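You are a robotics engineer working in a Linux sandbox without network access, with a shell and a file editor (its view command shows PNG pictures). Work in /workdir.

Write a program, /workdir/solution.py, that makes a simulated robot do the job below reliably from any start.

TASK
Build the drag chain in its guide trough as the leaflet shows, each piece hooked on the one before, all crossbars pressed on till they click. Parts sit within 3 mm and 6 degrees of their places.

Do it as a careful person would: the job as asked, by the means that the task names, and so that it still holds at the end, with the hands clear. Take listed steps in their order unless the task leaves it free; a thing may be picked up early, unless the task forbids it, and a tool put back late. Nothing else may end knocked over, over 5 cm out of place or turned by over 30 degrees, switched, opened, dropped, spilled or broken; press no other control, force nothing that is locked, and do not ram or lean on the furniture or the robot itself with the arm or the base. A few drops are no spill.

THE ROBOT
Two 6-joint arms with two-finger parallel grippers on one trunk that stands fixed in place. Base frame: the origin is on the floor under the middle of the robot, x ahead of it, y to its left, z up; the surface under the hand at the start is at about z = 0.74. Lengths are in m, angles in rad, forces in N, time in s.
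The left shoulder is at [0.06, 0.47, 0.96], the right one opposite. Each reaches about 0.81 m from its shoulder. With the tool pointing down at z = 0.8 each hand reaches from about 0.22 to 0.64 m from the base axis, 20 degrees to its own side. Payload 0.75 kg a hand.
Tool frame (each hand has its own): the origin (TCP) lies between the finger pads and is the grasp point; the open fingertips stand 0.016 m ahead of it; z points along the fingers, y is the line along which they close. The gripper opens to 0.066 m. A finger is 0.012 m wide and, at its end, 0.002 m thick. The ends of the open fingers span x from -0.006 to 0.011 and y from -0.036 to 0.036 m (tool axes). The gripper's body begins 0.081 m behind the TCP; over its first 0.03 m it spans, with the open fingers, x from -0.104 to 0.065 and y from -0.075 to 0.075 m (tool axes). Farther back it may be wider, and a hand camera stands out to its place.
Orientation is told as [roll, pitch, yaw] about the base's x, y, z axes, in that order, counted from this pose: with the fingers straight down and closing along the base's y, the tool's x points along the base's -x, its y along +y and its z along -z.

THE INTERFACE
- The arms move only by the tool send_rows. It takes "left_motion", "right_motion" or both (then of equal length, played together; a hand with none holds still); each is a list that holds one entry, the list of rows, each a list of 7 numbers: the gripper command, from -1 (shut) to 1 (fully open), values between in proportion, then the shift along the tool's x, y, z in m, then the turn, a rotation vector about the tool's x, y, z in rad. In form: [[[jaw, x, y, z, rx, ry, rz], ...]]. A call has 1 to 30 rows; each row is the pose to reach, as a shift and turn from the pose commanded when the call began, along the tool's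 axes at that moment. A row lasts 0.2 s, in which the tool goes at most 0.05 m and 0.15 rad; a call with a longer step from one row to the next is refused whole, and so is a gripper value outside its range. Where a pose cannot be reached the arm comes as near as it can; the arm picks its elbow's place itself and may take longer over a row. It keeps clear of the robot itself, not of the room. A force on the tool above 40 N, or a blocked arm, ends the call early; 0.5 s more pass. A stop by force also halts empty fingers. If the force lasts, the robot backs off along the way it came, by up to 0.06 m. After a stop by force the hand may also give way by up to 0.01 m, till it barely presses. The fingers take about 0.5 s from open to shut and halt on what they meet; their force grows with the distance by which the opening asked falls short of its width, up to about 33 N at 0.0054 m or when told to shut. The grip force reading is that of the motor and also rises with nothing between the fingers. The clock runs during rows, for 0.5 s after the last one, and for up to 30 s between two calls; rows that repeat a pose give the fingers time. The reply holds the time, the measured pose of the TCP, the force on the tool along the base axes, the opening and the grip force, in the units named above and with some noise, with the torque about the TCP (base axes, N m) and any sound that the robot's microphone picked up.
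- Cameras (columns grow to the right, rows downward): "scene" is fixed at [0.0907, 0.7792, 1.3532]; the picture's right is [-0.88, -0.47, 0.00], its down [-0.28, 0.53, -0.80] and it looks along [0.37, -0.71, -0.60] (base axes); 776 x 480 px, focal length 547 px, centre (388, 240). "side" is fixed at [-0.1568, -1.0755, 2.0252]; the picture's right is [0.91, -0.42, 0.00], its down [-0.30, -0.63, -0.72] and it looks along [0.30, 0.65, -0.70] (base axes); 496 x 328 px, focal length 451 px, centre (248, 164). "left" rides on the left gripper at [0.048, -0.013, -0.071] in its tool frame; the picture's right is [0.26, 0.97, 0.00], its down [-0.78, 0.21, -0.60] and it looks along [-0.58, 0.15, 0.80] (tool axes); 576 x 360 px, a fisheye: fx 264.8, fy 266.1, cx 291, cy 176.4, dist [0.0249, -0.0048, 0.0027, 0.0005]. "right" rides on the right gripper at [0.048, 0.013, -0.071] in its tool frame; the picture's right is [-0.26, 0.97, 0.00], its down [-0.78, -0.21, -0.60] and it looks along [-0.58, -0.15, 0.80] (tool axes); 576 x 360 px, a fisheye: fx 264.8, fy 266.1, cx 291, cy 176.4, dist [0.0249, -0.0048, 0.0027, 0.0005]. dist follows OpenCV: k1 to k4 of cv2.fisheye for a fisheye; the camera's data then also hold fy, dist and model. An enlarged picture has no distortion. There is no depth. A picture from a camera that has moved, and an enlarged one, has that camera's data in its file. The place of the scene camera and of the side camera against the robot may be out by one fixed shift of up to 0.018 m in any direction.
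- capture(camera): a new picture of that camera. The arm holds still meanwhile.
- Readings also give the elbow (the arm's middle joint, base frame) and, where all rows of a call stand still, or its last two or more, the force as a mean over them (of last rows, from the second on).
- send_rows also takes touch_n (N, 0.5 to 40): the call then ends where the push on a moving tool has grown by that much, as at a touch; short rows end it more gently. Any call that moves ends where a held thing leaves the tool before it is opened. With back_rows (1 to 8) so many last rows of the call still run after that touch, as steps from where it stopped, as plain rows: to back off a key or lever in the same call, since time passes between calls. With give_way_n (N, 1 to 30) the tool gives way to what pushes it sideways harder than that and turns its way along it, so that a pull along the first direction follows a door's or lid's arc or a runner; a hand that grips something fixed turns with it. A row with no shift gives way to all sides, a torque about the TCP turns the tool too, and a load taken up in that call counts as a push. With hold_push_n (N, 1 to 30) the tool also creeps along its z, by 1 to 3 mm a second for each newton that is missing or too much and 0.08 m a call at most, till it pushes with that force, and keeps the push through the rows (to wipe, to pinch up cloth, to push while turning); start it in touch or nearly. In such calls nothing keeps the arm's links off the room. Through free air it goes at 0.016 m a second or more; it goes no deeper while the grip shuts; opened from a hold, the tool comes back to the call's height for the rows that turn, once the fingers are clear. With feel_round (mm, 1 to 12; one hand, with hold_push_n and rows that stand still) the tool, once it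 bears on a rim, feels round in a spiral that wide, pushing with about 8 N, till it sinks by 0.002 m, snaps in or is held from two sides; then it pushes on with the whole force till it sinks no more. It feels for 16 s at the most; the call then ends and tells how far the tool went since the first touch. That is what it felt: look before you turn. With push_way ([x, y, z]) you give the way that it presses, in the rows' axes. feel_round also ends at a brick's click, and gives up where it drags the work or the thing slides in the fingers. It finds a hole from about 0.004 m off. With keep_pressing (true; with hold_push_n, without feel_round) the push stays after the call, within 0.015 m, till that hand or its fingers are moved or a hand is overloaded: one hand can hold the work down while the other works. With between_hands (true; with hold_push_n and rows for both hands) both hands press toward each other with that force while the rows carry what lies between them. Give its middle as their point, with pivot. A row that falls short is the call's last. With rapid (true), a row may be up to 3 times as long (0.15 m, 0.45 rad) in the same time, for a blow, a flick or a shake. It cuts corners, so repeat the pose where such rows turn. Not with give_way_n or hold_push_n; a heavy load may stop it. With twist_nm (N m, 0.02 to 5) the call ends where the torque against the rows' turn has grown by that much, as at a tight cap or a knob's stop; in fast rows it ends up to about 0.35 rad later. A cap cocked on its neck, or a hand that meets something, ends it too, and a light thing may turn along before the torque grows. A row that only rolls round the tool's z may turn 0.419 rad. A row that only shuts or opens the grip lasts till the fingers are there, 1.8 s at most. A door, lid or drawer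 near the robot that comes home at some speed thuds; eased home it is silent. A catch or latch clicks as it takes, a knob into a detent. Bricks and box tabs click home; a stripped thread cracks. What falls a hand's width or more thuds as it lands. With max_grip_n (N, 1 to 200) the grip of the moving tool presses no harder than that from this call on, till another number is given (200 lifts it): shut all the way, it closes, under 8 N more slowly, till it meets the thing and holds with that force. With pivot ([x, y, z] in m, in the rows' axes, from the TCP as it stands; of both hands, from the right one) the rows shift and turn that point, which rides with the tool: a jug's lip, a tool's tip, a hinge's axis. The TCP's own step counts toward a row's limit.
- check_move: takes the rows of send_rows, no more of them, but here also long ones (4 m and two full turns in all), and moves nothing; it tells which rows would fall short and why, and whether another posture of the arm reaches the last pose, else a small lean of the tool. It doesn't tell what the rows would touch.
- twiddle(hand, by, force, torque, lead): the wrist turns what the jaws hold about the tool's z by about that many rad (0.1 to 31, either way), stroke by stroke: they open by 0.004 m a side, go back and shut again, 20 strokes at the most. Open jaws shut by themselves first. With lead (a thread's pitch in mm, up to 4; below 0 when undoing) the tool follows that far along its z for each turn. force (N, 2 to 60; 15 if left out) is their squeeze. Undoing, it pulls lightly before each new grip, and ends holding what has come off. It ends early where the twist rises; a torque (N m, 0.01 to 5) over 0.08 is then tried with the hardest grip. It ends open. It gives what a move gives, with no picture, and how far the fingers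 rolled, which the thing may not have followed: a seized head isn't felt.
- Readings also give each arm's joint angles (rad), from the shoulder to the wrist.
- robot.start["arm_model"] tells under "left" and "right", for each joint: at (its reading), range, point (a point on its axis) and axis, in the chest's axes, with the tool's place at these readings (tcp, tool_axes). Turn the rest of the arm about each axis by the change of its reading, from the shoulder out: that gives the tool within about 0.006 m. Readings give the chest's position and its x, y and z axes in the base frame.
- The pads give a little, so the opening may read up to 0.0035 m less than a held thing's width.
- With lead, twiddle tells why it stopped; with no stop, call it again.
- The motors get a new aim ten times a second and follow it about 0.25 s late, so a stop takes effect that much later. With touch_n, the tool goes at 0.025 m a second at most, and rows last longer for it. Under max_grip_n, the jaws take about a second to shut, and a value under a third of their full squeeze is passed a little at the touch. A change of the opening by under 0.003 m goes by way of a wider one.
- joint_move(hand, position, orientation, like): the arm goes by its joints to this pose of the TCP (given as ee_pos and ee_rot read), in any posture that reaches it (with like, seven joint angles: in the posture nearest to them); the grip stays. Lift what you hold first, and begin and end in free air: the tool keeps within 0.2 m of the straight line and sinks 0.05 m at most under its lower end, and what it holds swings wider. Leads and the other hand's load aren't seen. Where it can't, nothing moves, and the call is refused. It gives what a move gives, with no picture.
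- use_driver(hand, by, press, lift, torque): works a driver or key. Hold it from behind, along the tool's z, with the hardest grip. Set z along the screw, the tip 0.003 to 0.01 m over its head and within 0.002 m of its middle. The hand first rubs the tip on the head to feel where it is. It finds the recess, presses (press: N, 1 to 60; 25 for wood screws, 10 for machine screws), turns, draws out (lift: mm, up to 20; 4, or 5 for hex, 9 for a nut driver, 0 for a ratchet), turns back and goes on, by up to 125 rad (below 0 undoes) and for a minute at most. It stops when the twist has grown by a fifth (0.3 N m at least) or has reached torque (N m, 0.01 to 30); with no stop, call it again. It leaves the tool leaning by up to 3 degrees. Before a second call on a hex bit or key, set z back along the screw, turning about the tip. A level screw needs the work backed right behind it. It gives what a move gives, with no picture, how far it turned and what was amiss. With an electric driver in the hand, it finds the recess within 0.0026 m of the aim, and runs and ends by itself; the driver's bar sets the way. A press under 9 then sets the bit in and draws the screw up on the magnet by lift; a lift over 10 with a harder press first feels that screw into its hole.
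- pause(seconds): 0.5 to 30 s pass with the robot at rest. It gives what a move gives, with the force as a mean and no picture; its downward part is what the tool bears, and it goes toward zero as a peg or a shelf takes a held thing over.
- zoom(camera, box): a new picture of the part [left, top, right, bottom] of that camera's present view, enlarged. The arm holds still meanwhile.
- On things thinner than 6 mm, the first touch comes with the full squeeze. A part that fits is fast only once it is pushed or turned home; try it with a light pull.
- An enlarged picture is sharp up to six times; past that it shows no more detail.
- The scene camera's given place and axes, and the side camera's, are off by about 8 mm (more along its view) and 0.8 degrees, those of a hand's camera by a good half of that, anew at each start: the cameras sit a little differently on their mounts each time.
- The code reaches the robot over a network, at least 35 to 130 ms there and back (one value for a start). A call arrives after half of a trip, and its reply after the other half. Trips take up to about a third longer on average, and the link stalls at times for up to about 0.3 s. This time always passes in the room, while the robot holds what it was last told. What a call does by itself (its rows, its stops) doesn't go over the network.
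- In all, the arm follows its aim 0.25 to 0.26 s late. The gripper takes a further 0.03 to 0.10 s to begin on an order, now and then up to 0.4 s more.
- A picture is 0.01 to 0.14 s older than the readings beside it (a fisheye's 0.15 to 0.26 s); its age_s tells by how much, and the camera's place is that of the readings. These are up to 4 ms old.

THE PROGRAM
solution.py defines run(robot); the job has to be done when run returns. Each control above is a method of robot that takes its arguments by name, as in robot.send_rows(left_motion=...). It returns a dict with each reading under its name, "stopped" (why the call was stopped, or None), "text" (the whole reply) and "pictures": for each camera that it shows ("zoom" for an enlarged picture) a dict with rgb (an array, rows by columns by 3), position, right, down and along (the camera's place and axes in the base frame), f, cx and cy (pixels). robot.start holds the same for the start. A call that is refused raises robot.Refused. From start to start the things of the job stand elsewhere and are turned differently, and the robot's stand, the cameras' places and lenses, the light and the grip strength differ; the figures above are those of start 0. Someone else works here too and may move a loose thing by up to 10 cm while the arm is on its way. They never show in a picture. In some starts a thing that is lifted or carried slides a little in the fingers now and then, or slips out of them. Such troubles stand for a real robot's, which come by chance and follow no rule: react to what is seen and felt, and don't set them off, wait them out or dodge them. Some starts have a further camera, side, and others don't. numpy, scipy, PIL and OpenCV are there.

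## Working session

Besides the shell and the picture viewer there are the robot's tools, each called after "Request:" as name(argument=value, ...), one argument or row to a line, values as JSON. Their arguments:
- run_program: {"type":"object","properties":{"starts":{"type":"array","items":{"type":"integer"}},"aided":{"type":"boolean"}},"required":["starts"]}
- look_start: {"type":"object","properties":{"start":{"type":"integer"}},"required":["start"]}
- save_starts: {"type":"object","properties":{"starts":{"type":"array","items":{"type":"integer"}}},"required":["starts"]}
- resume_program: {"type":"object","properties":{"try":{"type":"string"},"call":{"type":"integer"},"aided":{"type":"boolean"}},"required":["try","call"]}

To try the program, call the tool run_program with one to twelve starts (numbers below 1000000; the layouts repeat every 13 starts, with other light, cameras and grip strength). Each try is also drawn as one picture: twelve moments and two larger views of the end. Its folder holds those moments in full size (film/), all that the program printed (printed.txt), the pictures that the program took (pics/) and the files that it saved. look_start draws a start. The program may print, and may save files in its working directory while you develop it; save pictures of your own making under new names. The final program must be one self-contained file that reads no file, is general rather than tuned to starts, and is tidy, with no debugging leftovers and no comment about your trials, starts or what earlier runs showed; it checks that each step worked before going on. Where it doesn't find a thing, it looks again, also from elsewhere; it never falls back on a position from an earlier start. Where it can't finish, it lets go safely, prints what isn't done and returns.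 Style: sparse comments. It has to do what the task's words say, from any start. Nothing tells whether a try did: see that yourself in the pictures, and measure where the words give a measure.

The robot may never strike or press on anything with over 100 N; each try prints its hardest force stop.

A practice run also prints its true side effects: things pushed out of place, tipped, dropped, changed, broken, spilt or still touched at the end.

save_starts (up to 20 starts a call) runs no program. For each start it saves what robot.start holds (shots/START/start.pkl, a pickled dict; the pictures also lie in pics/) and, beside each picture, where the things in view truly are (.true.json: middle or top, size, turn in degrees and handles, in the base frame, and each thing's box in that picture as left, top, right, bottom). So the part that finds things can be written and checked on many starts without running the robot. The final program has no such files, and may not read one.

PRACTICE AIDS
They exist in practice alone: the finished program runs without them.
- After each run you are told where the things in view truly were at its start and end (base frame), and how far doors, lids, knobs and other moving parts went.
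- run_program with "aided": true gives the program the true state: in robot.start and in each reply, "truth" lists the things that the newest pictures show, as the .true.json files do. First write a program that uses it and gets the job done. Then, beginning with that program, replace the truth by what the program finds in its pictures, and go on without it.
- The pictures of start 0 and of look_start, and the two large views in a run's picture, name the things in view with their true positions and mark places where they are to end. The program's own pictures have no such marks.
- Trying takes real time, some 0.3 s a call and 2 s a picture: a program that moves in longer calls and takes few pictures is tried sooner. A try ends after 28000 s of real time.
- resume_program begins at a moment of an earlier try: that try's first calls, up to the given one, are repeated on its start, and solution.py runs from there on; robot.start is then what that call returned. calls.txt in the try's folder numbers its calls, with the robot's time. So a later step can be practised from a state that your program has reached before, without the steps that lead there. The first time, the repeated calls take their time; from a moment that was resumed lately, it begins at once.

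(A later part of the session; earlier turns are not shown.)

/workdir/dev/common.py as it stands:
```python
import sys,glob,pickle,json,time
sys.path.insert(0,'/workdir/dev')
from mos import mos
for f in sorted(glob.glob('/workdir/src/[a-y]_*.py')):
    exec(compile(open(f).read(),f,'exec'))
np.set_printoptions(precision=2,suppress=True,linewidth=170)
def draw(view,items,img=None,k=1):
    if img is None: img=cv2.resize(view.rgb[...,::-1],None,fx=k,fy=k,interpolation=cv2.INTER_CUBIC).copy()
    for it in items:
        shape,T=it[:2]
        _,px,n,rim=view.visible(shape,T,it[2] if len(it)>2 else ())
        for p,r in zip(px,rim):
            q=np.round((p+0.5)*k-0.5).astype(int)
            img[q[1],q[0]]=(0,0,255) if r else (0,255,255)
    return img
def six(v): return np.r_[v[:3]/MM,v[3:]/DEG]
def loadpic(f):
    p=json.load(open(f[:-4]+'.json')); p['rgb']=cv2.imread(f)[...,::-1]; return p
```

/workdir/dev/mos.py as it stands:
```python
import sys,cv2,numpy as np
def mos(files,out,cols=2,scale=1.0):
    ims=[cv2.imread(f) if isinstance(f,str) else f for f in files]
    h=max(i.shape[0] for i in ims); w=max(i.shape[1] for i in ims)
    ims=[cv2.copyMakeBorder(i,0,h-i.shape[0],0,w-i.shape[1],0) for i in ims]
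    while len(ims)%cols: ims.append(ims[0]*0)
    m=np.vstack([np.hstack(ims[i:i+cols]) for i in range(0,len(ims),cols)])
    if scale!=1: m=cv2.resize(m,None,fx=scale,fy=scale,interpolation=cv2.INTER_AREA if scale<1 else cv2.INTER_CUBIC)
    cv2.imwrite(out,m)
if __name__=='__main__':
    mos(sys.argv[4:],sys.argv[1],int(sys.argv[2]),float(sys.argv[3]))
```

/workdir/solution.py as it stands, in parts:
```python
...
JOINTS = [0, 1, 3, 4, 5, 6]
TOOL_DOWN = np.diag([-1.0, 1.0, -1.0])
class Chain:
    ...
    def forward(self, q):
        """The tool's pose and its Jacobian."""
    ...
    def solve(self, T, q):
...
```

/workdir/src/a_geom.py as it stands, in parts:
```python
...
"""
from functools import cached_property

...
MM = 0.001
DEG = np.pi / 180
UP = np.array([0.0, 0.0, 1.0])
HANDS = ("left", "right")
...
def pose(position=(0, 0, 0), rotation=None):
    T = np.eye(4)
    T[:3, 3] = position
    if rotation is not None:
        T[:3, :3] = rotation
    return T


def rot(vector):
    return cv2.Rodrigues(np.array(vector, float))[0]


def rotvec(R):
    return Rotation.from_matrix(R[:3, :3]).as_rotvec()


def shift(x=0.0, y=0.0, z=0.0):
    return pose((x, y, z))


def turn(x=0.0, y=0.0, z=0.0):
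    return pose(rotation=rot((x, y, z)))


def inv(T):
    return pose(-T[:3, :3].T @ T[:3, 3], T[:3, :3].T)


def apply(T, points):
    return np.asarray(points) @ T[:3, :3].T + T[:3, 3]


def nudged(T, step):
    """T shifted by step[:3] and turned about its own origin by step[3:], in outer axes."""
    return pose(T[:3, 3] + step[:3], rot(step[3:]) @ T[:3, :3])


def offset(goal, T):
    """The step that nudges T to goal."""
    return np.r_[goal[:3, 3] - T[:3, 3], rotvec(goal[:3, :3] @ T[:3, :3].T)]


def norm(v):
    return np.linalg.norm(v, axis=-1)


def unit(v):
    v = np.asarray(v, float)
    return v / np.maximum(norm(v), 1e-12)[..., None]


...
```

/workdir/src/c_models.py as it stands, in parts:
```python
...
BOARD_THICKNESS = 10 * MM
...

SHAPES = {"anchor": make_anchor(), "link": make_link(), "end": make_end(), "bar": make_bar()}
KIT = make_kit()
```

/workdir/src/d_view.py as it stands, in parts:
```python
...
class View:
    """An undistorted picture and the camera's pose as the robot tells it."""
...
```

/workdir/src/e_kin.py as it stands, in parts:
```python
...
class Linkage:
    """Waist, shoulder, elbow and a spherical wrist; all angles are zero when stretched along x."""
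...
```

```bash
cd /workdir; cat > src/f_estimate.py <<'E'
# ---------------------------------------------------------------- estimation

class Estimate:
    """A Kalman filter over the errors of both arms and the poses of all things."""

    def __init__(self):
        self.cov = np.zeros((0, 0))
        self.members = []

    def enrol(self, member, deviations):
        slot = slice(len(self.cov), len(self.cov) + len(deviations))
        self.cov = np.pad(self.cov, (0, len(deviations)))
        self.members.append((member, slot))
        self.loosen(slot, deviations)
        return slot

    def loosen(self, slot, deviations, keep=1.0):
        self.cov[slot] *= keep
        self.cov[:, slot] *= keep
        self.cov[slot, slot] += np.diag(np.square(deviations))

    def rows(self, *blocks):
        H = np.zeros((len(blocks[0][1]), len(self.cov)))
        for slot, block in blocks:
            H[:, slot] += block
        return H

    def spread(self, H):
        return H @ self.cov @ H.T

    def update(self, H, information, pull):
        link = self.cov @ H.T
        gain = link @ np.linalg.inv(np.eye(len(H)) + information @ H @ link)
        self.cov -= gain @ information @ link.T
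        self.cov = (self.cov + self.cov.T) / 2
        step = gain @ pull
        for member, slot in self.members:
            member.absorb(step[slot])


def deviations(place, angle):
    return np.r_[np.ones(3) * place, np.ones(3) * angle]


def lever(arm):
    """Carries a small motion over to a point that rides along at this offset."""
    M = np.eye(6)
    M[:3, 3:] = np.cross(np.eye(3), arm).T
    return M


def both(R):
    return np.kron(np.eye(2), R[:3, :3])


E
cat > src/g_arm.py <<'E'
# ---------------------------------------------------------------- arms

TABLE_Z = 0.74
BOARD_Z = TABLE_Z + BOARD_THICKNESS
TRAVEL_Z = BOARD_Z + 60 * MM
OPEN_GAP = 66 * MM
ROW_SHIFT, ROW_TURN, ROWS_PER_CALL = 0.04, 0.13, 22
JOINT_PLAY = np.array([0.002, 0.0145, 0.0045, 0.0035, 0.003, 0.0015])
WANDER = deviations(0.8 * MM, 0.2 * DEG)


class Arm:
    """Moves one arm in true coordinates. A joint trails its aim by its play, which is made up for."""

    def __init__(self, robot, name, estimate):
        self.robot, self.name, self.estimate = robot, name, estimate
        self.linkage = Linkage(robot.start["arm_model"][name], np.array(robot.start["chest position"]))
        self.side = np.sign(self.linkage.shoulder[1])
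        self.errors = np.zeros(24)
        self.slot = estimate.enrol(self, np.r_[np.full(6, 0.04), deviations(0.01, 0.01),
                                               deviations(2 * MM, 0.006), WANDER])
        self.play, self.lag = JOINT_PLAY.copy(), np.zeros(6)
        self.jaw = 1.0
        self.held = self.grip = None
        self.q = None
        self.note(robot.start)

    def note(self, reply):
        rotation = Rotation.from_euler("xyz", reply[self.name + "_ee_rot"]).as_matrix() @ TOOL_DOWN
        self.read = pose(reply[self.name + "_ee_pos"], rotation)
        self.gap = reply[self.name + "_finger_gap"]
        self.force = np.array(reply[self.name + "_wrist_force"])
        before, self.q = self.q, self.linkage.solve(self.read)
        if before is not None:
            keep = np.exp(-norm(self.q - before))
            self.errors[18:] *= keep
            self.estimate.loosen(slice(self.slot.stop - 6, self.slot.stop), WANDER * np.sqrt(1 - keep ** 2), keep)

    def absorb(self, step):
        self.errors += step

    def mounts(self):
        """The true arm is the ideal one with shifted joint zeros, between these two small offsets."""
        shoulder = pose(self.linkage.shoulder)
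        return (nudged(shoulder, self.errors[6:12]) @ inv(shoulder),
                nudged(np.eye(4), self.errors[12:18] + self.errors[18:]))

    def place(self, q):
        stand, flange = self.mounts()
        return stand @ self.linkage.forward(q + self.errors[:6])[0] @ flange

    def joints(self, T):
        stand, flange = self.mounts()
        return self.linkage.solve(inv(stand) @ T @ inv(flange)) - self.errors[:6]

    def freedom(self, T):
        q = self.joints(T)
        return np.minimum(self.linkage.freedom(q), self.linkage.freedom(q + self.errors[:6]))

    @property
    def tool(self):
        return self.place(self.q)

    def sensitivity(self, q):
        T, J = self.linkage.forward(q + self.errors[:6])
        return np.c_[J, lever(T[:3, 3] - self.linkage.shoulder), both(T), both(T)]

    def send(self, aims, **options):
        """Plays joint aims as rows."""
        back = inv(self.linkage.forward(self.q + self.lag)[0])
        steps = [back @ self.linkage.forward(aim)[0] for aim in aims]
        rows = [[float(v) for v in (self.jaw, *step[:3, 3], *rotvec(step))] for step in steps]
        reply = self.robot.send_rows(**{self.name + "_motion": [rows]}, **options)
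        self.note(reply)
        self.lag = np.clip(aims[-1] - self.q, -self.play, self.play)
        return reply

    def follow(self, path, holds=2, **options):
        """Goes through these joint angles, in as many calls as it takes."""
        path = list(path) + [path[-1]] * holds
        while True:
            aims, last, lag = [self.q + self.lag], self.q, self.lag
            while path and len(aims) < ROWS_PER_CALL:
                q = path.pop(0)
                moving = np.abs(q - last) > 2e-4
                lag = np.where(moving, np.sign(q - last) * self.play, lag)
                last = np.where(moving, q, last)
                step = self.linkage.forward(q)[1] @ (q + lag - aims[-1])
                count = int(max(norm(step[:3]) / ROW_SHIFT, norm(step[3:]) / ROW_TURN) / 1.1) + 1
                aims += list(np.linspace(aims[-1], q + lag, count + 1)[1:])
            reply = self.send(aims[1:], **options)
            if reply["stopped"] or not path:
                return reply

    def line(self, goal, stride=15 * MM, **options):
        """Goes straight to a pose."""
        start = self.tool
        step = offset(goal, start)
        count = int(max(norm(step[:3]) / stride, norm(step[3:]) / ROW_TURN)) + 1
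        return self.follow([self.joints(nudged(start, step * (i + 1) / count)) for i in range(count)], **options)

    def outline(self):
        """Points of the hand and its load, in the tool frame."""
        return HAND if self.held is None else np.vstack([HAND, apply(self.grip, self.held.shape.corners)])

    def travel(self, goal):
        """Goes to a pose by the joints, high enough to pass over everything on the table."""
        outline = self.outline()

        def raised(T):
            return shift(z=max(0.0, TRAVEL_Z - apply(T, outline)[:, 2].min())) @ T

        start = self.tool
        ends = self.joints(raised(start)), self.joints(raised(goal))
        poses = [start] + [raised(self.place(q)) for q in np.linspace(*ends, 30)] + [goal]
        steps = np.array([offset(b, a) for a, b in zip(poses, poses[1:])])
        rows = np.r_[0, np.cumsum(np.maximum(norm(steps[:, :3]) / ROW_SHIFT, norm(steps[:, 3:]) / ROW_TURN))]
        ramp = np.arange(1, rows[-1] + 4)
        ramp = np.cumsum(np.minimum(np.minimum(ramp, ramp[::-1]), 3))
        joints = self.joints(np.array(poses))
        return self.follow(np.array([np.interp(ramp / ramp[-1] * rows[-1], rows, j) for j in joints.T]).T)

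    def settle(self, goal, tolerance, tries=8):
        """Trims single joints till the tool is within tolerance (three lengths, three angles) of the goal."""
        for _ in range(tries):
            miss = offset(goal, self.tool) / tolerance
            if np.abs(miss).max() < 1:
                return True
            J = self.linkage.forward(self.q)[1] / tolerance[:, None]
            trims = []
            for chosen in product((0, 1), repeat=6):
                step = np.linalg.lstsq(J * chosen, miss, rcond=None)[0] * chosen
                scatter = chosen * (0.0007 + 0.1 * np.abs(np.sign(step) * self.play - self.lag))
                trims.append((norm(miss - J @ step) ** 2 + np.sum((J * scatter) ** 2), step))
            step = min(trims[1:], key=lambda trim: trim[0])[1]
            self.follow([self.q + step], holds=1)
        return np.abs(offset(goal, self.tool) / tolerance).max() < 1

    def squeeze(self, gap, **options):
        self.jaw = 2 * gap / OPEN_GAP - 1
        return self.send([self.q + self.lag] * 3, **options)


E
sed -i 's/^from functools import cached_property/from functools import cached_property\nfrom itertools import product/' src/a_geom.py
python3 - <<'E'
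p='/workdir/src/c_models.py'; s=open(p).read()
s=s.replace('''SHAPES = {''','''def lattice(xs, ys, zs):
    return np.array(list(product(xs, ys, zs))) * MM


def make_hand():
    """Points on the open fingers, the gripper's body and the camera, in the tool frame."""
    fingers = [lattice((-6, 11), (-36, 36), (16,)), lattice((-19, 18), (-55, 55), (-20,))]
    body = lattice(np.linspace(-104, 65, 9), np.linspace(-75, 75, 7), (-81, -111))
    return np.vstack([*fingers, body, lattice((35, 65), (-30, 0, 30), (-68,))])


HAND = make_hand()
SHAPES = {''')
open(p,'w').write(s)
E
cat > dev/hook.py <<'E'
import pickle as _pk, time as _tm
np.set_printoptions(precision=2,suppress=True,linewidth=170)
def six(v): return np.r_[v[:3]/MM,v[3:]/DEG]
class Logged:
    def __init__(s,robot):
        s.robot=robot; s.start=robot.start; s.Refused=robot.Refused; s.log=[('start',{},s.strip(robot.start))]; s.truth=robot.start.get('truth'); s.t=0
        global ROBOT; ROBOT=s; s.f=open('notes.txt','w')
    def strip(s,r):
        r=dict(r); r['pictures']={k:{a:b for a,b in p.items() if a!='rgb'} for k,p in r.get('pictures',{}).items()}; return r
    def __getattr__(s,n):
        def f(**k):
            r=getattr(s.robot,n)(**k); s.log.append((n,k,s.strip(r))); s.t=r.get('time_s',s.t)
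            if n in('zoom','capture') and r.get('truth'): s.truth=r['truth']
            if r['stopped']: dbg('STOPPED',r['stopped'])
            return r
        return f
    def save(s): _pk.dump(s.log,open('log.pkl','wb')); s.f.close()
def dbg(*a): print(f'[{len(ROBOT.log)-1} {ROBOT.t:.0f}s]',*a,file=ROBOT.f,flush=True)
E
cat > dev/build.py <<'E'
import sys,glob
src=''.join(open(f).read() for f in sorted(glob.glob('/workdir/src/[a-z]_*.py')))
for f in sys.argv[1:]: src+='\n'+open('/workdir/dev/'+f+'.py').read()
open('/workdir/solution.py','w').write(src)
compile(src,'solution.py','exec')
E
cat > dev/x_survey.py <<'E'
BOX=[141,0,441,250]
def look_pose(arm,cam,p,D):
    c=[]
    toward=unit((arm.linkage.shoulder-p)*(1,1,0))
    for lean in (0,10,20,30,40,50):
        for spin in range(0,360,15):
            c.append((lean,pose(p)@turn(*np.cross(UP,toward)*lean*DEG)@turn(z=spin*DEG)@shift(z=D)@turn(x=np.pi)@inv(cam)))
    T=np.array([t for _,t in c]); q=arm.joints(T)
    cost=np.array([l for l,_ in c])*0.1+norm(q-arm.q)*0.5+np.abs(q[:,3])+100*(arm.freedom(T)<0.4)
    return T[cost.argmin()]
def run(robot):
    r=Logged(robot); E=Estimate(); arms=[Arm(r,h,E) for h in HANDS]; rng=np.random.default_rng(1)
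    park=lambda a:pose((0.34,0.45*a.side,0.98),TOOL_DOWN)
    try:
        arms[1].travel(park(arms[1]))
        for a in arms:
            cam=inv(a.read)@View(r.zoom(camera=a.name,box=BOX)['pictures']['zoom']).told
            for x,y,D in ((.45,.15,.42),(.35,.08,.27),(.57,.08,.27),(.57,.26,.27),(.35,.26,.27),(.35,.44,.27),(.57,.44,.27)):
                g=look_pose(a,cam,np.array([x,y*a.side,.75]),D); a.travel(g); dbg(a.name,g[:3,3]/MM,a.q,six(offset(g,a.tool)))
                r.zoom(camera=a.name,box=BOX)
            g0=pose((0.48,0.08*a.side,0.87))@turn(z=np.pi/2*a.side)@pose(rotation=TOOL_DOWN); a.travel(g0)
            for i in range(5):
                g=shift(*rng.uniform(-.004,.004,3))@g0; n=len(r.log)
                ok=a.settle(g,deviations([.3*MM,.3*MM,1.5*MM],.5*DEG),12); e=six(offset(g,a.tool)); n=len(r.log)-n
                g=shift(z=-.012)@g; a.line(g,3*MM); e2=six(offset(g,a.tool))
                g=shift(z=.02)@g; a.line(g,5*MM)
                dbg(ok,n,e[:3],'down',e2[:3],'up',six(offset(g,a.tool))[:3])
            a.travel(park(a))
    finally: r.save()
E
python3 dev/build.py hook x_survey
```

```text
(no output)
```

Request:
run_program(
  starts=[13,23],
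  aided=true,
)

```text
start 13: the program ran to its end; ended at 186 s after 148 calls; force stops 0; side effects: none; picture: runs/008_start13/film.png
truly, at the start (base frame, m): blue anchor bracket middle [0.542, 0.108, 0.767], turned -52.0 degrees; orange end bracket middle [0.544, -0.024, 0.767], turned -86.0 degrees; loose chain link middle [0.318, 0.312, 0.767], turned 50.0 degrees; loose chain link middle [0.448, 0.332, 0.767], turned -41.0 degrees; loose chain link middle [0.561, 0.397, 0.767], turned -126.0 degrees; loose chain link middle [0.309, -0.367, 0.764], turned -178.0 degrees; loose chain link middle [0.34, -0.186, 0.767], turned -176.0 degrees; loose chain link middle [0.467, -0.295, 0.767], turned 42.0 degrees; white crossbar middle [0.364, 0.193, 0.76], turned -164.0 degrees; white crossbar middle [0.361, 0.451, 0.75], turned -49.0 degrees; white crossbar middle [0.329, -0.088, 0.76], turned -98.0 degrees; white crossbar middle [0.274, 0.2, 0.76], turned -21.0 degrees; white crossbar middle [0.574, -0.189, 0.755], turned -93.0 degrees; white crossbar middle [0.607, -0.255, 0.747], turned -178.0 degrees; guide trough middle [0.432, 0.035, 0.76], turned -90.0 degrees; chain kit board middle [0.42, 0.035, 0.745], turned -90.0 degrees
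truly, at the end (base frame, m): blue anchor bracket middle [0.542, 0.108, 0.767], turned -52.0 degrees; orange end bracket middle [0.544, -0.024, 0.767], turned -86.0 degrees; loose chain link middle [0.318, 0.312, 0.767], turned 50.0 degrees; loose chain link middle [0.448, 0.332, 0.767], turned -41.0 degrees; loose chain link middle [0.561, 0.397, 0.767], turned -126.0 degrees; loose chain link middle [0.309, -0.367, 0.764], turned -178.0 degrees; loose chain link middle [0.34, -0.186, 0.767], turned -176.0 degrees; loose chain link middle [0.467, -0.295, 0.767], turned 42.0 degrees; white crossbar middle [0.364, 0.193, 0.76], turned -164.0 degrees; white crossbar middle [0.361, 0.451, 0.75], turned -49.0 degrees; white crossbar middle [0.329, -0.088, 0.76], turned -98.0 degrees; white crossbar middle [0.274, 0.2, 0.76], turned -21.0 degrees; white crossbar middle [0.574, -0.189, 0.755], turned -93.0 degrees; white crossbar middle [0.607, -0.255, 0.747], turned -178.0 degrees; green wiping cloth middle [0.408, 0.618, 0.759], its own corners [[0.382, 0.687, 0.741], [0.32, 0.607, 0.759], [0.358, 0.58, 0.759], [0.47, 0.701, 0.741]], 28% lying open; short black tube middle [0.539, -0.58, 0.802], turned -90.0 degrees

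start 23: the program ran to its end; ended at 205 s after 154 calls; force stops 0; side effects: none; picture: runs/008_start23/film.png
truly, at the start (base frame, m): blue anchor bracket middle [0.591, 0.21, 0.767], turned -173.0 degrees; orange end bracket middle [0.633, 0.0, 0.765], turned 85.0 degrees; loose chain link middle [0.582, 0.313, 0.767], turned -11.0 degrees; loose chain link middle [0.386, 0.234, 0.767], turned 8.0 degrees; loose chain link middle [0.543, 0.436, 0.765], turned -60.0 degrees; loose chain link middle [0.381, -0.233, 0.767], turned 64.0 degrees; loose chain link middle [0.583, -0.163, 0.767], turned -81.0 degrees; loose chain link middle [0.48, -0.366, 0.764], turned 90.0 degrees; white crossbar middle [0.627, 0.136, 0.755], turned -68.0 degrees; white crossbar middle [0.318, 0.341, 0.76], turned -162.0 degrees; white crossbar middle [0.396, -0.091, 0.76], turned 129.0 degrees; white crossbar middle [0.381, -0.026, 0.76], turned -87.0 degrees; white crossbar middle [0.315, -0.374, 0.747], turned 74.0 degrees; white crossbar middle [0.315, -0.231, 0.757], turned -163.0 degrees; guide trough middle [0.482, 0.035, 0.76], turned -90.0 degrees; chain kit board middle [0.47, 0.035, 0.745], turned -90.0 degrees
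truly, at the end (base frame, m): blue anchor bracket middle [0.591, 0.21, 0.767], turned -173.0 degrees; orange end bracket middle [0.633, 0.0, 0.765], turned 85.0 degrees; loose chain link middle [0.582, 0.313, 0.767], turned -11.0 degrees; loose chain link middle [0.386, 0.234, 0.767], turned 8.0 degrees; loose chain link middle [0.543, 0.436, 0.765], turned -60.0 degrees; loose chain link middle [0.381, -0.233, 0.767], turned 64.0 degrees; loose chain link middle [0.583, -0.163, 0.767], turned -81.0 degrees; loose chain link middle [0.48, -0.366, 0.764], turned 90.0 degrees; white crossbar middle [0.627, 0.136, 0.755], turned -68.0 degrees; white crossbar middle [0.318, 0.341, 0.76], turned -162.0 degrees; white crossbar middle [0.396, -0.091, 0.76], turned 129.0 degrees; white crossbar middle [0.381, -0.026, 0.76], turned -87.0 degrees; white crossbar middle [0.315, -0.374, 0.747], turned 74.0 degrees; white crossbar middle [0.315, -0.231, 0.757], turned -163.0 degrees; green wiping cloth middle [0.458, 0.618, 0.759], its own corners [[0.433, 0.687, 0.741], [0.37, 0.607, 0.759], [0.408, 0.58, 0.759], [0.521, 0.7, 0.741]], 28% lying open; short black tube middle [0.589, -0.58, 0.802], turned -90.0 degrees
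```

```bash
cd /workdir; cat runs/008_start13/notes.txt; grep -v "\] left\|\] right" runs/008_start23/notes.txt; python3 dev/mos.py pics/m0.png 4 0.7 $(ls runs/008_start23/pics/*_zoom.png | head -8)
```

```text
[4 10s] left [ 451.57  147.95 1083.62] [-0.66 -1.27  1.31 -0.09  0.91 -2.72] [-0.43  0.25  2.12 -0.31 -0.25  0.09]
[6 12s] left [350.98  77.61 933.62] [-0.9  -1.19  1.72 -0.21  0.41 -2.58] [-1.22  1.91  0.12 -0.03  0.2  -0.21]
[8 15s] left [571.57  77.95 933.62] [-0.63 -0.69  0.91 -0.14  0.73 -2.65] [ 0.67  0.15  6.42 -0.56 -0.64  0.14]
[10 18s] left [572.05 258.42 933.62] [-0.36 -1.    1.44 -0.23  0.51 -2.56] [ 0.65  2.02  3.52  0.69 -0.24  0.02]
[12 20s] left [350.98 257.61 933.62] [-0.45 -1.55  2.15 -0.73  0.52 -1.73] [ 0.28  0.91 -3.78  0.18  0.58 -0.22]
[14 23s] left [352.38 439.01 933.62] [ 0.   -1.83  2.39 -0.44  0.4  -2.26] [-1.02  2.31 -3.58  0.6   0.92  0.46]
[16 26s] left [572.38 439.01 933.62] [ 0.   -1.11  1.62 -0.35  0.48 -2.36] [ 2.08 -1.99  7.02  0.03 -0.96  0.05]
[32 45s] False 12 [-0.51  0.4  -0.25] down [ 0.29 -0.3  -2.35] up [ 0.69 -0.7   2.65]
[46 60s] False 12 [-0.31 -0.31 -1.01] down [-0.41 -1.01 -0.61] up [ 0.39 -0.71  2.49]
[53 68s] True 5 [ 0.22  0.17 -1.2 ] down [-0.18  1.07 -2.6 ] up [ 0.92 -1.53  3.2 ]
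[65 81s] True 10 [-0.18 -0.27  1.11] down [-1.88  0.73 -5.69] up [ 0.82 -0.17  3.01]
[77 94s] True 10 [0.04 0.21 0.03] down [ 0.54 -0.19  1.83] up [ 1.24 -1.99  5.23]
[81 104s] right [ 450.66 -148.79 1081.58] [ 0.66 -1.28  1.32  0.11  0.89  2.72] [ 0.86 -0.89  0.68 -0.05 -0.08  0.2 ]
[83 107s] right [350.32 -78.66 931.58] [ 0.89 -1.19  1.73  0.24  0.41  2.54] [-2.28 -0.96  0.38  0.19  0.1   0.18]
[85 110s] right [570.66 -78.79 931.58] [ 0.62 -0.69  0.93  0.17  0.73  2.62] [ 0.76  0.91  8.08  0.69 -1.03 -0.34]
[87 112s] right [ 570.95 -259.    931.58] [ 0.35 -1.    1.45  0.25  0.49  2.53] [-0.05 -1.2   3.68 -0.55 -0.01  0.12]
[89 115s] right [ 350.32 -258.66  931.58] [ 0.44 -1.55  2.16  0.77  0.53  1.68] [ 1.32 -1.66 -2.52 -0.44  0.47  0.06]
[91 118s] right [ 350.95 -439.    931.58] [-0.16 -1.77  2.36  0.78  0.59  1.62] [ 0.75 -2.   -3.42 -0.35  0.74 -0.35]
[93 120s] right [ 571.17 -439.28  931.58] [-0.01 -1.11  1.64  0.38  0.48  2.33] [ 4.57  0.22 10.28 -0.13 -1.52 -0.2 ]
[109 139s] False 12 [-0.27 -1.43 -1.68] down [-0.67  0.07 -2.48] up [-0.17  0.77  1.62]
[113 145s] True 2 [0.23 0.2  0.9 ] down [ 1.13 -1.1  -0.2 ] up [1.23 0.9  4.8 ]
[119 152s] True 4 [-0.26 -0.02  0.65] down [-0.06  0.28  0.75] up [2.04 0.38 5.85]
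[133 167s] False 12 [0.79 0.3  1.33] down [-0.61  0.7   1.53] up [-0.01  1.8   5.83]
[147 182s] False 12 [0.72 1.09 0.16] down [ 0.22 -0.31 -0.24] up [0.62 1.29 4.86]
[27 42s] True 7 [0.09 0.2  0.05] down [-0.41 -0.6  -2.65] up [ 1.59 -2.8   5.75]
[41 58s] False 12 [ 0.39 -0.91  2.59] down [-2.81  1.59 -7.91] up [ 0.99 -2.71  8.79]
[47 66s] True 4 [-0.08  0.17  0.5 ] down [0.52 0.67 0.8 ] up [ 0.72 -0.63  1.5 ]
[61 82s] False 12 [-0.58  0.33  0.81] down [ 0.72 -1.17  0.91] up [ 1.12 -1.07  6.11]
[75 99s] False 12 [-1.16 -0.59 -1.07] down [ 0.74 -0.09  2.53] up [ 1.14 -1.29  4.93]
[107 147s] False 12 [-0.17 -0.03 -1.88] down [-1.47 -0.53 -6.38] up [1.13 1.47 3.72]
[114 156s] True 5 [-0.07 -0.1   0.1 ] down [ 0.33 -0.   -0.6 ] up [2.63 1.   2.5 ]
[125 169s] True 9 [ 0.14 -0.02  0.05] down [ 1.24 -1.22  0.55] up [-0.16  0.78  2.15]
[139 185s] False 12 [-0.01  0.1  -0.07] down [-0.21 -0.5   0.53] up [ 0.89  0.7  -0.87]
[153 201s] False 12 [0.82 1.19 4.56] down [ 1.32  0.59 -1.34] up [0.02 0.49 0.26]
```

View /workdir/pics/m0.png

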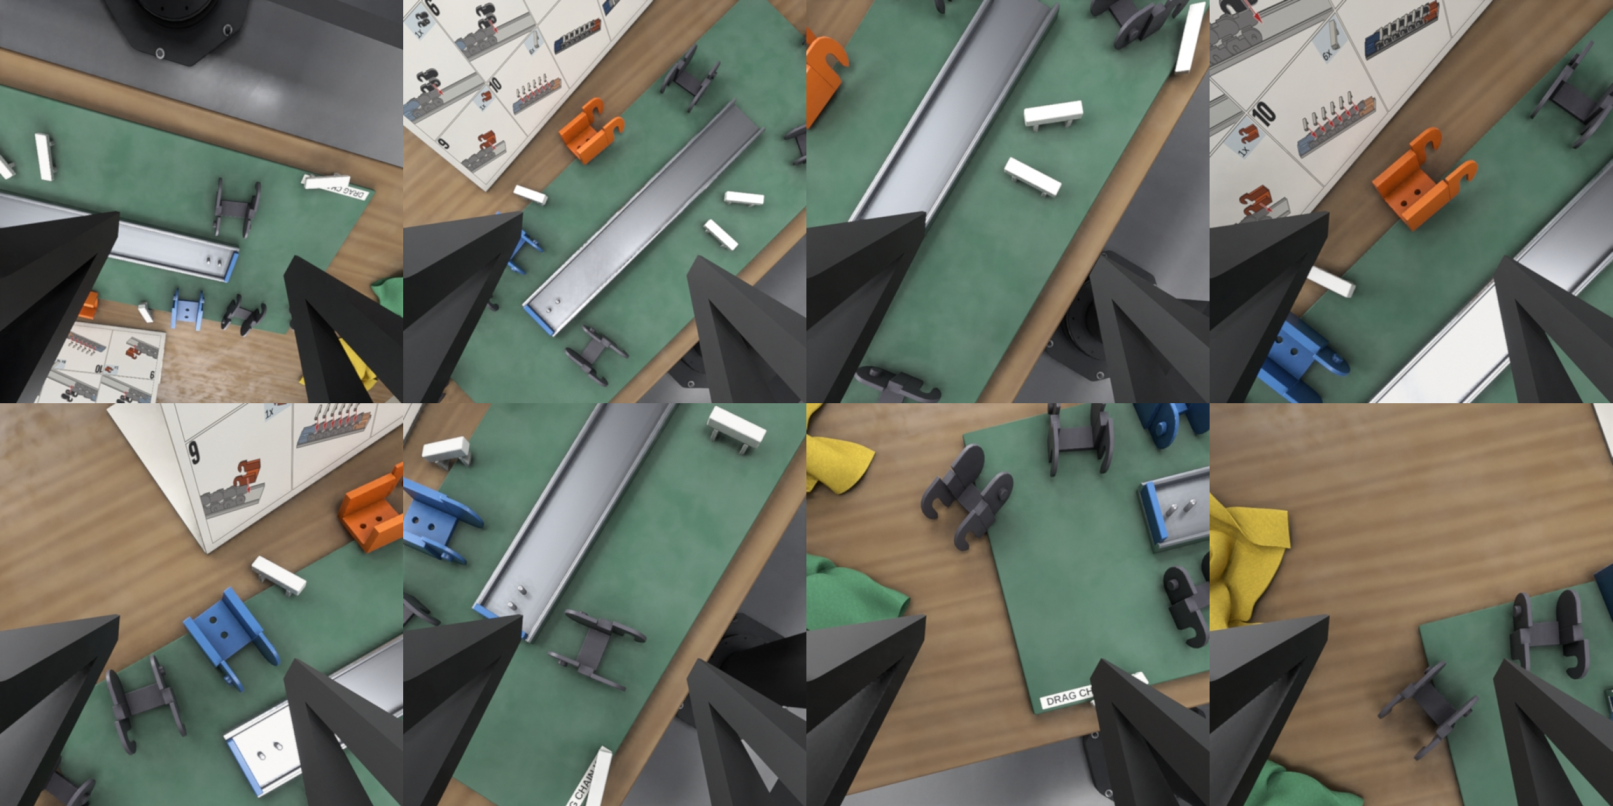

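```bash
cd /workdir; cat > dev/joint.py <<'E'
exec(open('/workdir/dev/common.py').read())
def series(run,h):
    L=pickle.load(open(f'/workdir/runs/{run}/log.pkl','rb')); st=L[0][2]
    ch=Linkage(st['arm_model'][h],np.array(st['chest position']))
    rd=lambda r:pose(r[h+'_ee_pos'],Rotation.from_euler('xyz',r[h+'_ee_rot']).as_matrix()@TOOL_DOWN)
    C=pose(st[h+'_ee_pos'],TOOL_DOWN); C=rd(st); out=[]
    for i,(n,k,r) in enumerate(L):
        if n=='send_rows' and h+'_motion' in k:
            rows=np.array(k[h+'_motion'][0]); U=[ch.solve(C@pose(w[1:4],rot(w[4:]))) for w in rows]; w=rows[-1]; C=C@pose(w[1:4],rot(w[4:]))
            q=ch.solve(rd(r)); J=ch.forward(q)[1]
            out.append((i,np.array(U),q,J.T@np.r_[r[h+'_wrist_force'],r[h+'_ft_torque']],r))
    return ch,out
if __name__=='__main__':
    ch,out=series(sys.argv[1],sys.argv[2]); np.set_printoptions(precision=1,formatter={'float':lambda v:'%5.1f'%v})
    for a,b in zip(out,out[1:]):
        if int(sys.argv[3])<=b[0]<=int(sys.argv[4]): print(b[0],'du',(b[1][-1]-a[1][-1])*1e3,'dq',(b[2]-a[2])*1e3,'lag',(b[1][-1]-b[2])*1e3,'tau',b[3][:3]*10)
E
python3 dev/joint.py 008_start23 left 28 64
```

```text
28 du [  0.0  68.0 -76.6 -13.2  24.8   0.1] dq [ -2.3  38.9 -78.6  -8.4  25.3  -1.5] lag [  1.4  -1.0  -0.6  -3.2  -0.1   3.0] tau [  1.4   6.4  13.1]
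29 du [ -0.0   1.6  -0.0  10.1  -0.0  -3.6] dq [ -0.0   2.9  -5.6   0.0   2.7  -0.0] lag [  1.4  -2.3   4.9   6.9  -2.8  -0.5] tau [  2.6  10.7  15.8]
30 du [  0.0   0.0   3.5   3.2   0.0  -2.0] dq [ -0.2   5.5  -9.0   5.8   6.1  -0.5] lag [  1.6  -7.9  17.4   4.4  -8.9  -2.0] tau [  3.2   4.8  13.3]
31 du [  0.0   0.0   3.1  -6.5   0.0  -1.7] dq [  0.3   0.4   2.0  -1.2   3.4  -4.7] lag [  1.3  -8.2  18.6  -0.9 -12.2   1.1] tau [ -0.3   5.6  12.0]
32 du [  0.0   0.0   0.0  -1.6  -2.1   3.3] dq [  0.1   3.5  -6.7  -5.8  -0.8   0.4] lag [  1.2 -11.6  25.3   3.3 -13.6   4.0] tau [ -1.0  -3.4  -3.5]
33 du [  0.0   0.0   0.0   6.8  10.3   2.9] dq [  0.6  -0.4   0.8   2.6  10.1   8.4] lag [  0.7 -11.3  24.5   7.5 -13.4  -1.5] tau [  0.3  12.0  10.1]
34 du [  0.0   0.0   0.0   0.0  -6.7  -4.8] dq [  0.5  -0.6  11.1   1.2 -14.8  -3.5] lag [  0.1 -10.7  13.4   6.3  -5.3  -2.8] tau [  0.8  -5.4 -11.4]
35 du [ -0.0  -0.2  -9.8  -8.7   7.5   0.1] dq [ -0.1  -0.8  -0.7  -4.1   5.9  -2.9] lag [  0.2 -10.0   4.2   1.7  -3.7   0.2] tau [  1.5  16.0  16.2]
36 du [ -0.0  -0.1  -7.4   7.3  -0.1   2.2] dq [  1.2   0.4 -14.9   6.1   7.9   2.9] lag [ -1.0 -10.6  11.8   2.9 -11.7  -0.5] tau [  0.1   0.1   4.0]
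37 du [  0.0   0.1   7.6 -10.4  -6.7   0.1] dq [ -0.9  -0.0  -3.6  -6.6  -2.5  -2.5] lag [ -0.1 -10.4  22.9  -0.9 -15.9   2.1] tau [  0.7   3.8   4.8]
38 du [  0.0   0.3   9.4   0.0  -4.1   2.2] dq [  0.1   1.8  15.3  -1.9 -10.6   0.3] lag [ -0.2 -11.9  17.0   1.0  -9.4   4.0] tau [ -2.5   2.9   4.3]
39 du [ -0.0  -0.3 -11.7   7.7   8.7   1.9] dq [  0.2  -1.0   1.5   3.7   2.9   6.0] lag [ -0.5 -11.3   3.7   4.9  -3.5  -0.0] tau [ -4.3  13.6  11.8]
40 du [ -2.4 -19.8  42.2   4.3 -47.7  -5.8] dq [ -0.3  -1.7   8.4   2.6 -28.7  -0.5] lag [ -2.6 -29.4  37.6   6.7 -22.5  -5.4] tau [  0.1  -3.7  -9.5]
41 du [ -1.6 -10.9 -29.5   0.5  49.6  -5.2] dq [  0.1  -4.0  -3.3   2.5  34.1  -7.0] lag [ -4.3 -36.2  11.4   4.7  -6.9  -3.6] tau [  4.8   8.8   5.9]
42 du [ -0.0  -0.1  -6.0 -11.9  -0.2   5.0] dq [  0.1  -0.7  -8.1  -6.7  -0.2   1.5] lag [ -4.4 -35.7  13.5  -0.5  -6.9  -0.1] tau [ -1.6  11.0   3.3]
43 du [  0.0   0.0   0.0  -0.0   2.5   2.2] dq [ -0.4   1.2  -4.0  -0.0   2.8  -0.4] lag [ -4.0 -36.9  17.6  -0.5  -7.3   2.5] tau [ -3.5   8.4   3.9]
44 du [  0.0 -11.3  29.9  -0.0 -26.3   2.2] dq [ -0.5 -10.3  26.3  -0.9 -20.8   3.7] lag [ -3.5 -37.9  21.2   0.4 -12.7   1.0] tau [  2.5  -3.9 -14.5]
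45 du [  0.0   0.0  -0.0   9.0  -0.0  -3.7] dq [ -0.6  -1.5   3.1   4.2  -3.3  -0.9] lag [ -2.9 -36.4  18.0   5.2  -9.5  -1.8] tau [  0.2   4.9 -10.4]
46 du [ -1.7  35.4  26.6   2.8 -33.2  -2.4] dq [ -1.6  10.9  20.2   0.8 -27.6  -3.7] lag [ -3.0 -11.8  24.4   7.2 -15.1  -0.5] tau [ -0.4   8.2  13.1]
47 du [  3.8 -40.6 -49.3   0.6  59.5   3.1] dq [ -0.1 -11.1 -43.0   4.4  58.3  -0.3] lag [  0.9 -41.3  18.2   3.3 -14.0   3.0] tau [ -5.5  10.9   0.4]
48 du [  0.1 -43.0 113.5 -14.5 -70.2   0.0] dq [ -0.9 -54.0 119.3  -7.5 -74.9  -2.3] lag [  1.9 -30.2  12.3  -3.7  -9.2   5.3] tau [  6.2  -5.9 -17.8]
49 du [ -0.0  33.9 -20.0  -1.3  10.6   2.3] dq [  0.1   4.8 -16.2  -7.9  11.0   4.9] lag [  1.8  -1.1   8.5   2.8  -9.6   2.7] tau [  1.2   4.5  12.0]
50 du [ -0.0   9.6  -5.4   6.9   0.0  -3.0] dq [ -0.4  13.2 -11.4   6.5   1.5  -1.1] lag [  2.1  -4.7  14.5   3.2 -11.1   0.8] tau [  1.6   8.8  14.1]
51 du [  0.0  -0.0   0.0   1.0   6.5  -1.9] dq [  0.7   0.9   2.6  -1.4  -2.1   0.9] lag [  1.4  -5.6  11.9   5.6  -2.5  -2.0] tau [  0.8 -12.1 -10.9]
52 du [ -0.0  -0.1  -8.2  -0.0   7.9  -1.8] dq [ -0.6   1.1  -6.8   1.0  14.8  -5.8] lag [  2.0  -6.8  10.5   4.5  -9.4   2.0] tau [ -0.4   7.4  11.9]
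53 du [  0.0  -0.0   0.0   1.9  -5.1   3.1] dq [  0.2   0.3  -3.7   3.5   1.1  -0.1] lag [  1.8  -7.1  14.2   2.9 -15.6   5.2] tau [  1.1   1.5   6.1]
54 du [  0.0   0.0   0.0  -7.7  -2.1   3.6] dq [ -0.0   1.1  -0.8  -5.2  -7.9   5.5] lag [  1.8  -8.2  15.0   0.5  -9.8   3.3] tau [ -2.2  -5.0  -2.2]
55 du [  0.0   0.0   0.0   7.1   6.4  -3.1] dq [  0.2   0.0  -0.1   5.1   2.0   1.7] lag [  1.6  -8.3  15.0   2.5  -5.4  -1.5] tau [ -0.5   7.6   8.3]
56 du [  0.0   0.0   0.0  -7.7   4.2  -3.4] dq [  0.5  -1.6   3.1  -1.9   4.9  -1.3] lag [  1.0  -6.6  11.9  -3.3  -6.1  -3.6] tau [ -3.0   1.8   4.2]
57 du [  0.0   0.0   0.0  -3.3  -8.8  -1.5] dq [ -0.4   1.7  -5.0  -5.1   1.3  -3.9] lag [  1.4  -8.4  16.9  -1.5 -16.3  -1.1] tau [ -1.2   5.8  11.4]
58 du [  0.0   0.0   0.0   8.1   0.0   2.4] dq [ -0.1  -1.1   7.5   3.4 -11.4  -0.4] lag [  1.5  -7.2   9.3   3.2  -4.8   1.7] tau [ -1.8  -5.6  -7.6]
59 du [  0.0   0.0   0.0   0.0   3.4   2.2] dq [  0.1  -0.3   1.0  -0.0  -0.6   0.1] lag [  1.4  -6.9   8.3   3.2  -0.7   3.7] tau [  0.9  -2.5  -1.4]
60 du [ -5.5   8.2  41.9   6.2 -43.0  -3.7] dq [ -0.3   8.5  24.4   1.8 -23.0   3.6] lag [ -3.9  -7.2  25.8   7.6 -20.7  -3.6] tau [  0.8  -4.1  -2.5]
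61 du [ -2.3 -44.5 -38.1   3.9  45.3  -4.3] dq [ -2.0 -16.7 -17.8   4.1  30.1  -4.5] lag [ -4.1 -34.9   5.6   7.4  -5.5  -3.3] tau [ -0.2   9.8   3.2]
62 du [  0.2  46.2 -20.5   9.2   0.2  -0.0] dq [ -0.4  12.0 -21.8  13.3   3.0  -1.5] lag [ -3.6  -0.8   6.8   3.3  -8.3  -1.8] tau [  1.6  -0.1   6.5]
63 du [  0.0   5.9  -0.1  -6.0  -4.6   0.1] dq [ -1.4  10.2  -2.1  -2.0  -4.5  -1.3] lag [ -2.1  -5.0   8.8  -0.7  -8.4  -0.4] tau [ -2.2   8.7  14.3]
64 du [  7.2  -0.2  -9.0 -11.6  12.4   6.6] dq [  3.8   4.3 -18.7 -12.0  16.9   2.9] lag [  1.4  -9.6  18.5  -0.3 -13.0   3.3] tau [ -4.4   8.6  14.8]
```

```bash
cd /workdir; cat > dev/x_noise.py <<'E'
def run(robot):
    r=Logged(robot); E=Estimate(); arms=[Arm(r,h,E) for h in HANDS]
    park=lambda a:pose((0.34,0.45*a.side,0.98),TOOL_DOWN)
    try:
        arms[1].travel(park(arms[1])); a=arms[0]
        g0=pose((0.48,0.08,0.87),TOOL_DOWN); a.travel(g0); T0=a.read; j0=None
        def rows(tag,d,n=2,ramp=False,**k):
            nonlocal j0
            rep=r.send_rows(left_motion=[[[1.0,*[float(x)*(min(1,(i+1)/(n-1)) if ramp else 1) for x in d]] for i in range(n)]],**k) if d is not None else r.pause(seconds=n)
            a.note(rep); j=np.array(rep['left_joint angles'])[JOINTS]; j0=j if j0 is None else j0
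            dbg(tag,np.round(offset(a.read,T0)*1e3,1),np.round((j-j0)*1e3),a.force)
        for i in range(4): rows('zero',[0]*6)
        for i in range(2): rows('pause',None)
        for i in range(6): rows('eps',[1e-5,0,0,0,0,0])
        for i in range(14): rows('x+.3',[-3e-4,0,0,0,0,0])
        for i in range(14): rows('x-.3',[3e-4,0,0,0,0,0])
        for i in range(3): rows('zero',[0]*6,6)
        dbg(r.log[-1][2]['text'])
    finally: r.save()
E
python3 dev/build.py hook x_noise
```

```text
(no output)
```

Request:
run_program(
  starts=[23],
  aided=true,
)

```text
start 23: the program ran to its end; ended at 57 s after 45 calls; force stops 0; side effects: none; picture: runs/009_start23/film.png
truly, at the start (base frame, m): blue anchor bracket middle [0.591, 0.21, 0.767], turned -173.0 degrees; orange end bracket middle [0.633, 0.0, 0.765], turned 85.0 degrees; loose chain link middle [0.582, 0.313, 0.767], turned -11.0 degrees; loose chain link middle [0.386, 0.234, 0.767], turned 8.0 degrees; loose chain link middle [0.543, 0.436, 0.765], turned -60.0 degrees; loose chain link middle [0.381, -0.233, 0.767], turned 64.0 degrees; loose chain link middle [0.583, -0.163, 0.767], turned -81.0 degrees; loose chain link middle [0.48, -0.366, 0.764], turned 90.0 degrees; white crossbar middle [0.627, 0.136, 0.755], turned -68.0 degrees; white crossbar middle [0.318, 0.341, 0.76], turned -162.0 degrees; white crossbar middle [0.396, -0.091, 0.76], turned 129.0 degrees; white crossbar middle [0.381, -0.026, 0.76], turned -87.0 degrees; white crossbar middle [0.315, -0.374, 0.747], turned 74.0 degrees; white crossbar middle [0.315, -0.231, 0.757], turned -163.0 degrees; guide trough middle [0.482, 0.035, 0.76], turned -90.0 degrees; chain kit board middle [0.47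, 0.035, 0.745], turned -90.0 degrees
truly, at the end (base frame, m): blue anchor bracket middle [0.591, 0.21, 0.767], turned -173.0 degrees; orange end bracket middle [0.633, 0.0, 0.765], turned 85.0 degrees; loose chain link middle [0.582, 0.313, 0.767], turned -11.0 degrees; loose chain link middle [0.386, 0.234, 0.767], turned 8.0 degrees; loose chain link middle [0.543, 0.436, 0.765], turned -60.0 degrees; loose chain link middle [0.381, -0.233, 0.767], turned 64.0 degrees; loose chain link middle [0.583, -0.163, 0.767], turned -81.0 degrees; loose chain link middle [0.48, -0.366, 0.764], turned 90.0 degrees; white crossbar middle [0.627, 0.136, 0.755], turned -68.0 degrees; white crossbar middle [0.318, 0.341, 0.76], turned -162.0 degrees; white crossbar middle [0.396, -0.091, 0.76], turned 129.0 degrees; white crossbar middle [0.381, -0.026, 0.76], turned -87.0 degrees; white crossbar middle [0.315, -0.374, 0.747], turned 74.0 degrees; white crossbar middle [0.315, -0.231, 0.757], turned -163.0 degrees; guide trough middle [0.482, 0.035, 0.76], turned -90.0 degrees; chain kit board middle [0.47, 0.035, 0.745], turned -90.0 degrees
```

```bash
cd /workdir; cat runs/009_start23/notes.txt | cut -d']' -f2- | head -60
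```

```text
 zero [ 0.1 -0.1 -0.1  0.   0.   0. ] [0. 0. 0. 0. 0. 0.] [-3.   2.3  0.7]
 zero [ 0.2 -0.2 -0.1 -2.  -0.   0. ] [0. 0. 0. 0. 0. 0.] [-2.4  2.2  0.9]
 zero [ 0.3 -0.2 -0.1 -2.  -0.   0. ] [0. 0. 0. 0. 0. 0.] [-2.9  2.4  0. ]
 zero [ 0.4 -0.3 -0.1 -2.  -0.   0. ] [0. 2. 0. 0. 0. 0.] [-2.4  2.2 -0.8]
 pause [ 0.9 -0.4 -0.4 -2.  -0.   0. ] [ 0.  2. -2.  0. -1.  0.] [-1.7  2.2  0.2]
 pause [ 1.  -0.5 -0.6 -3.  -0.   2. ] [ 0.  2. -2.  0. -1.  0.] [-1.3  0.9  0.6]
 eps [ 1.1 -0.5 -0.6 -3.  -0.   2. ] [ 0.  2. -2.  0. -1.  0.] [-1.6  1.3 -0.1]
 eps [ 1.1 -0.5 -0.7 -3.  -0.   2. ] [ 0.  2. -4.  0. -1.  0.] [-1.5  1.4 -0.5]
 eps [ 1.2 -0.5 -0.7 -3.  -0.   2. ] [ 0.  4. -4.  0. -1.  0.] [-1.2  1.   0.4]
 eps [ 1.2 -0.5 -0.8 -3.  -0.   2. ] [ 0.  4. -4.  0. -1.  0.] [-0.9  1.1  0.6]
 eps [ 1.3 -0.5 -0.9 -3.  -0.   2. ] [ 0.  4. -4.  0. -1.  0.] [-1.7  1.4 -0.3]
 eps [ 1.3 -0.5 -0.9 -3.  -0.   2. ] [ 0.  4. -4.  0. -1.  0.] [-1.2  0.2 -0.2]
 x+.3 [ 1.4 -0.6 -0.9 -3.  -1.   2. ] [ 0.  4. -4.  0. -1.  0.] [-3.5  3.9 -0.9]
 x+.3 [ 1.4 -0.6 -0.9 -3.  -1.   0. ] [ 0.  4. -4.  0. -1.  0.] [-2.2  2.   0.1]
 x+.3 [ 1.4 -0.9 -0.7 -3.  -1.   0. ] [ 0.  5. -6.  0. -1.  0.] [-3.5  4.4 -0.5]
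 x+.3 [ 1.5 -1.  -0.6 -3.  -1.   0. ] [ 0.  5. -6.  0. -1.  0.] [-3.8  3.6  0.1]
 x+.3 [ 1.6 -1.1 -0.6 -3.  -1.   0. ] [ 0.  5. -7.  0. -1.  0.] [-4.2  3.2  0.2]
 x+.3 [ 1.7 -1.4  0.3 -5.  -3.   0. ] [  0.   5. -13.   0.   2.   0.] [-4.2  3.5 -0.2]
 x+.3 [ 1.8 -1.5  0.3 -5.  -3.   0. ] [  0.   7. -13.   2.   2.   0.] [-3.4  3.3 -1.6]
 x+.3 [ 2.2 -1.9  0.5 -5.  -3.   0. ] [  0.  11. -21.   2.   6.   0.] [-4.1  3.7 -0.2]
 x+.3 [ 2.6 -1.7  0.9 -5.  -3.   0. ] [  0.  11. -25.   2.   7.  -2.] [-4.   3.7  0. ]
 x+.3 [ 2.7 -1.8  0.9 -5.  -3.   0. ] [  0.  12. -25.   2.   7.  -2.] [-4.4  4.1  0.1]
 x+.3 [ 2.8 -1.8  0.9 -5.  -3.   0. ] [ -2.  12. -25.   2.   7.  -2.] [-3.8  3.5 -1.3]
 x+.3 [ 4.  -2.7  1.2 -6.  -3.   0.1] [ -2.  19. -42.   2.  16.  -2.] [-5.4  3.4 -0.7]
 x+.3 [ 4.  -2.7  1.2 -6.  -3.   0.1] [ -2.  19. -42.   2.  16.  -2.] [-4.2  3.2 -0.5]
 x+.3 [ 4.1 -2.8  1.2 -6.  -3.   0.1] [ -2.  21. -44.   2.  16.  -2.] [-3.2  2.7 -0.3]
 x-.3 [ 4.1 -2.7  1.1 -6.  -3.   0.1] [ -2.  21. -42.   2.  16.  -2.] [ 0.2  0.2 -0.2]
 x-.3 [ 4.1 -2.6  1.  -6.  -3.   0.1] [ -2.  21. -42.   2.  16.  -2.] [-1.   0.9  0.6]
 x-.3 [ 4.2 -2.5  0.8 -6.  -3.   0.1] [ -2.  21. -42.   2.  16.  -2.] [ 0.1 -0.3 -0.3]
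 x-.3 [ 3.3 -1.6 -1.8 -3.  -0.   0. ] [ -2.  19. -34.   2.  11.  -2.] [ 2.9 -1.4  0.7]
 x-.3 [ 3.2 -1.5 -1.9 -3.  -0.   0. ] [ -2.  19. -32.   2.  11.  -2.] [ 1.7 -2.6  0.7]
 x-.3 [ 3.2 -1.5 -2.1 -3.  -0.   0. ] [ -2.  19. -32.   2.  11.  -2.] [ 1.3 -1.1  1.3]
 x-.3 [ 3.3 -1.5 -2.2 -3.  -0.   0. ] [ -2.  19. -32.   2.   9.  -2.] [ 1.4 -2.4  0.3]
 x-.3 [ 3.2 -1.8 -2.3 -3.  -0.   0. ] [ -2.  19. -30.   2.   9.  -2.] [ 2.1 -2.8  1. ]
 x-.3 [ 2.4 -0.8 -4.7 -0.   4.   0. ] [ -2.  19. -21.   2.   6.  -2.] [ 1.7 -2.   0.2]
 x-.3 [ 2.2 -0.8 -5.6 -0.   4.   0. ] [ -2.  19. -18.   2.   2.  -2.] [ 3.5 -2.6 -0.1]
 x-.3 [ 2.1 -0.7 -5.7 -0.   4.   0. ] [ -2.  19. -18.   2.   2.  -2.] [ 2.5 -2.8  1.2]
 x-.3 [ 2.1 -0.7 -5.8 -0.   4.   0. ] [ -2.  19. -16.   2.   2.  -2.] [ 1.9 -1.2 -1.1]
 x-.3 [ 1.1  0.2 -7.   4.   8.  -0.1] [ -2.  18. -11.   2.   0.  -2.] [ 3.3 -4.   0.4]
 x-.3 [ 0.4 -0.2 -8.8  4.   9.  -0.1] [ 0. 18. -6.  2. -3. -2.] [ 3.3 -3.3  0.7]
 zero [ 0.3 -0.2 -8.8  4.   9.  -0.1] [ 0. 18. -4.  2. -3. -2.] [ 4.  -3.5 -0.3]
 zero [ 0.2 -0.2 -8.7  4.   9.  -0.1] [ 0. 16. -4.  2. -3. -2.] [ 3.1 -2.9  0.3]
 zero [ 0.1 -0.2 -8.6  4.   9.  -0.1] [ 0. 16. -2.  2. -3. -2.] [ 3.3 -2.1 -0.3]
 time_s: 57.1





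left_finger_gap: 0.0662
left_grasp_force: 0.1







right_finger_gap: 0.066
right_grasp_force: 0.1
```

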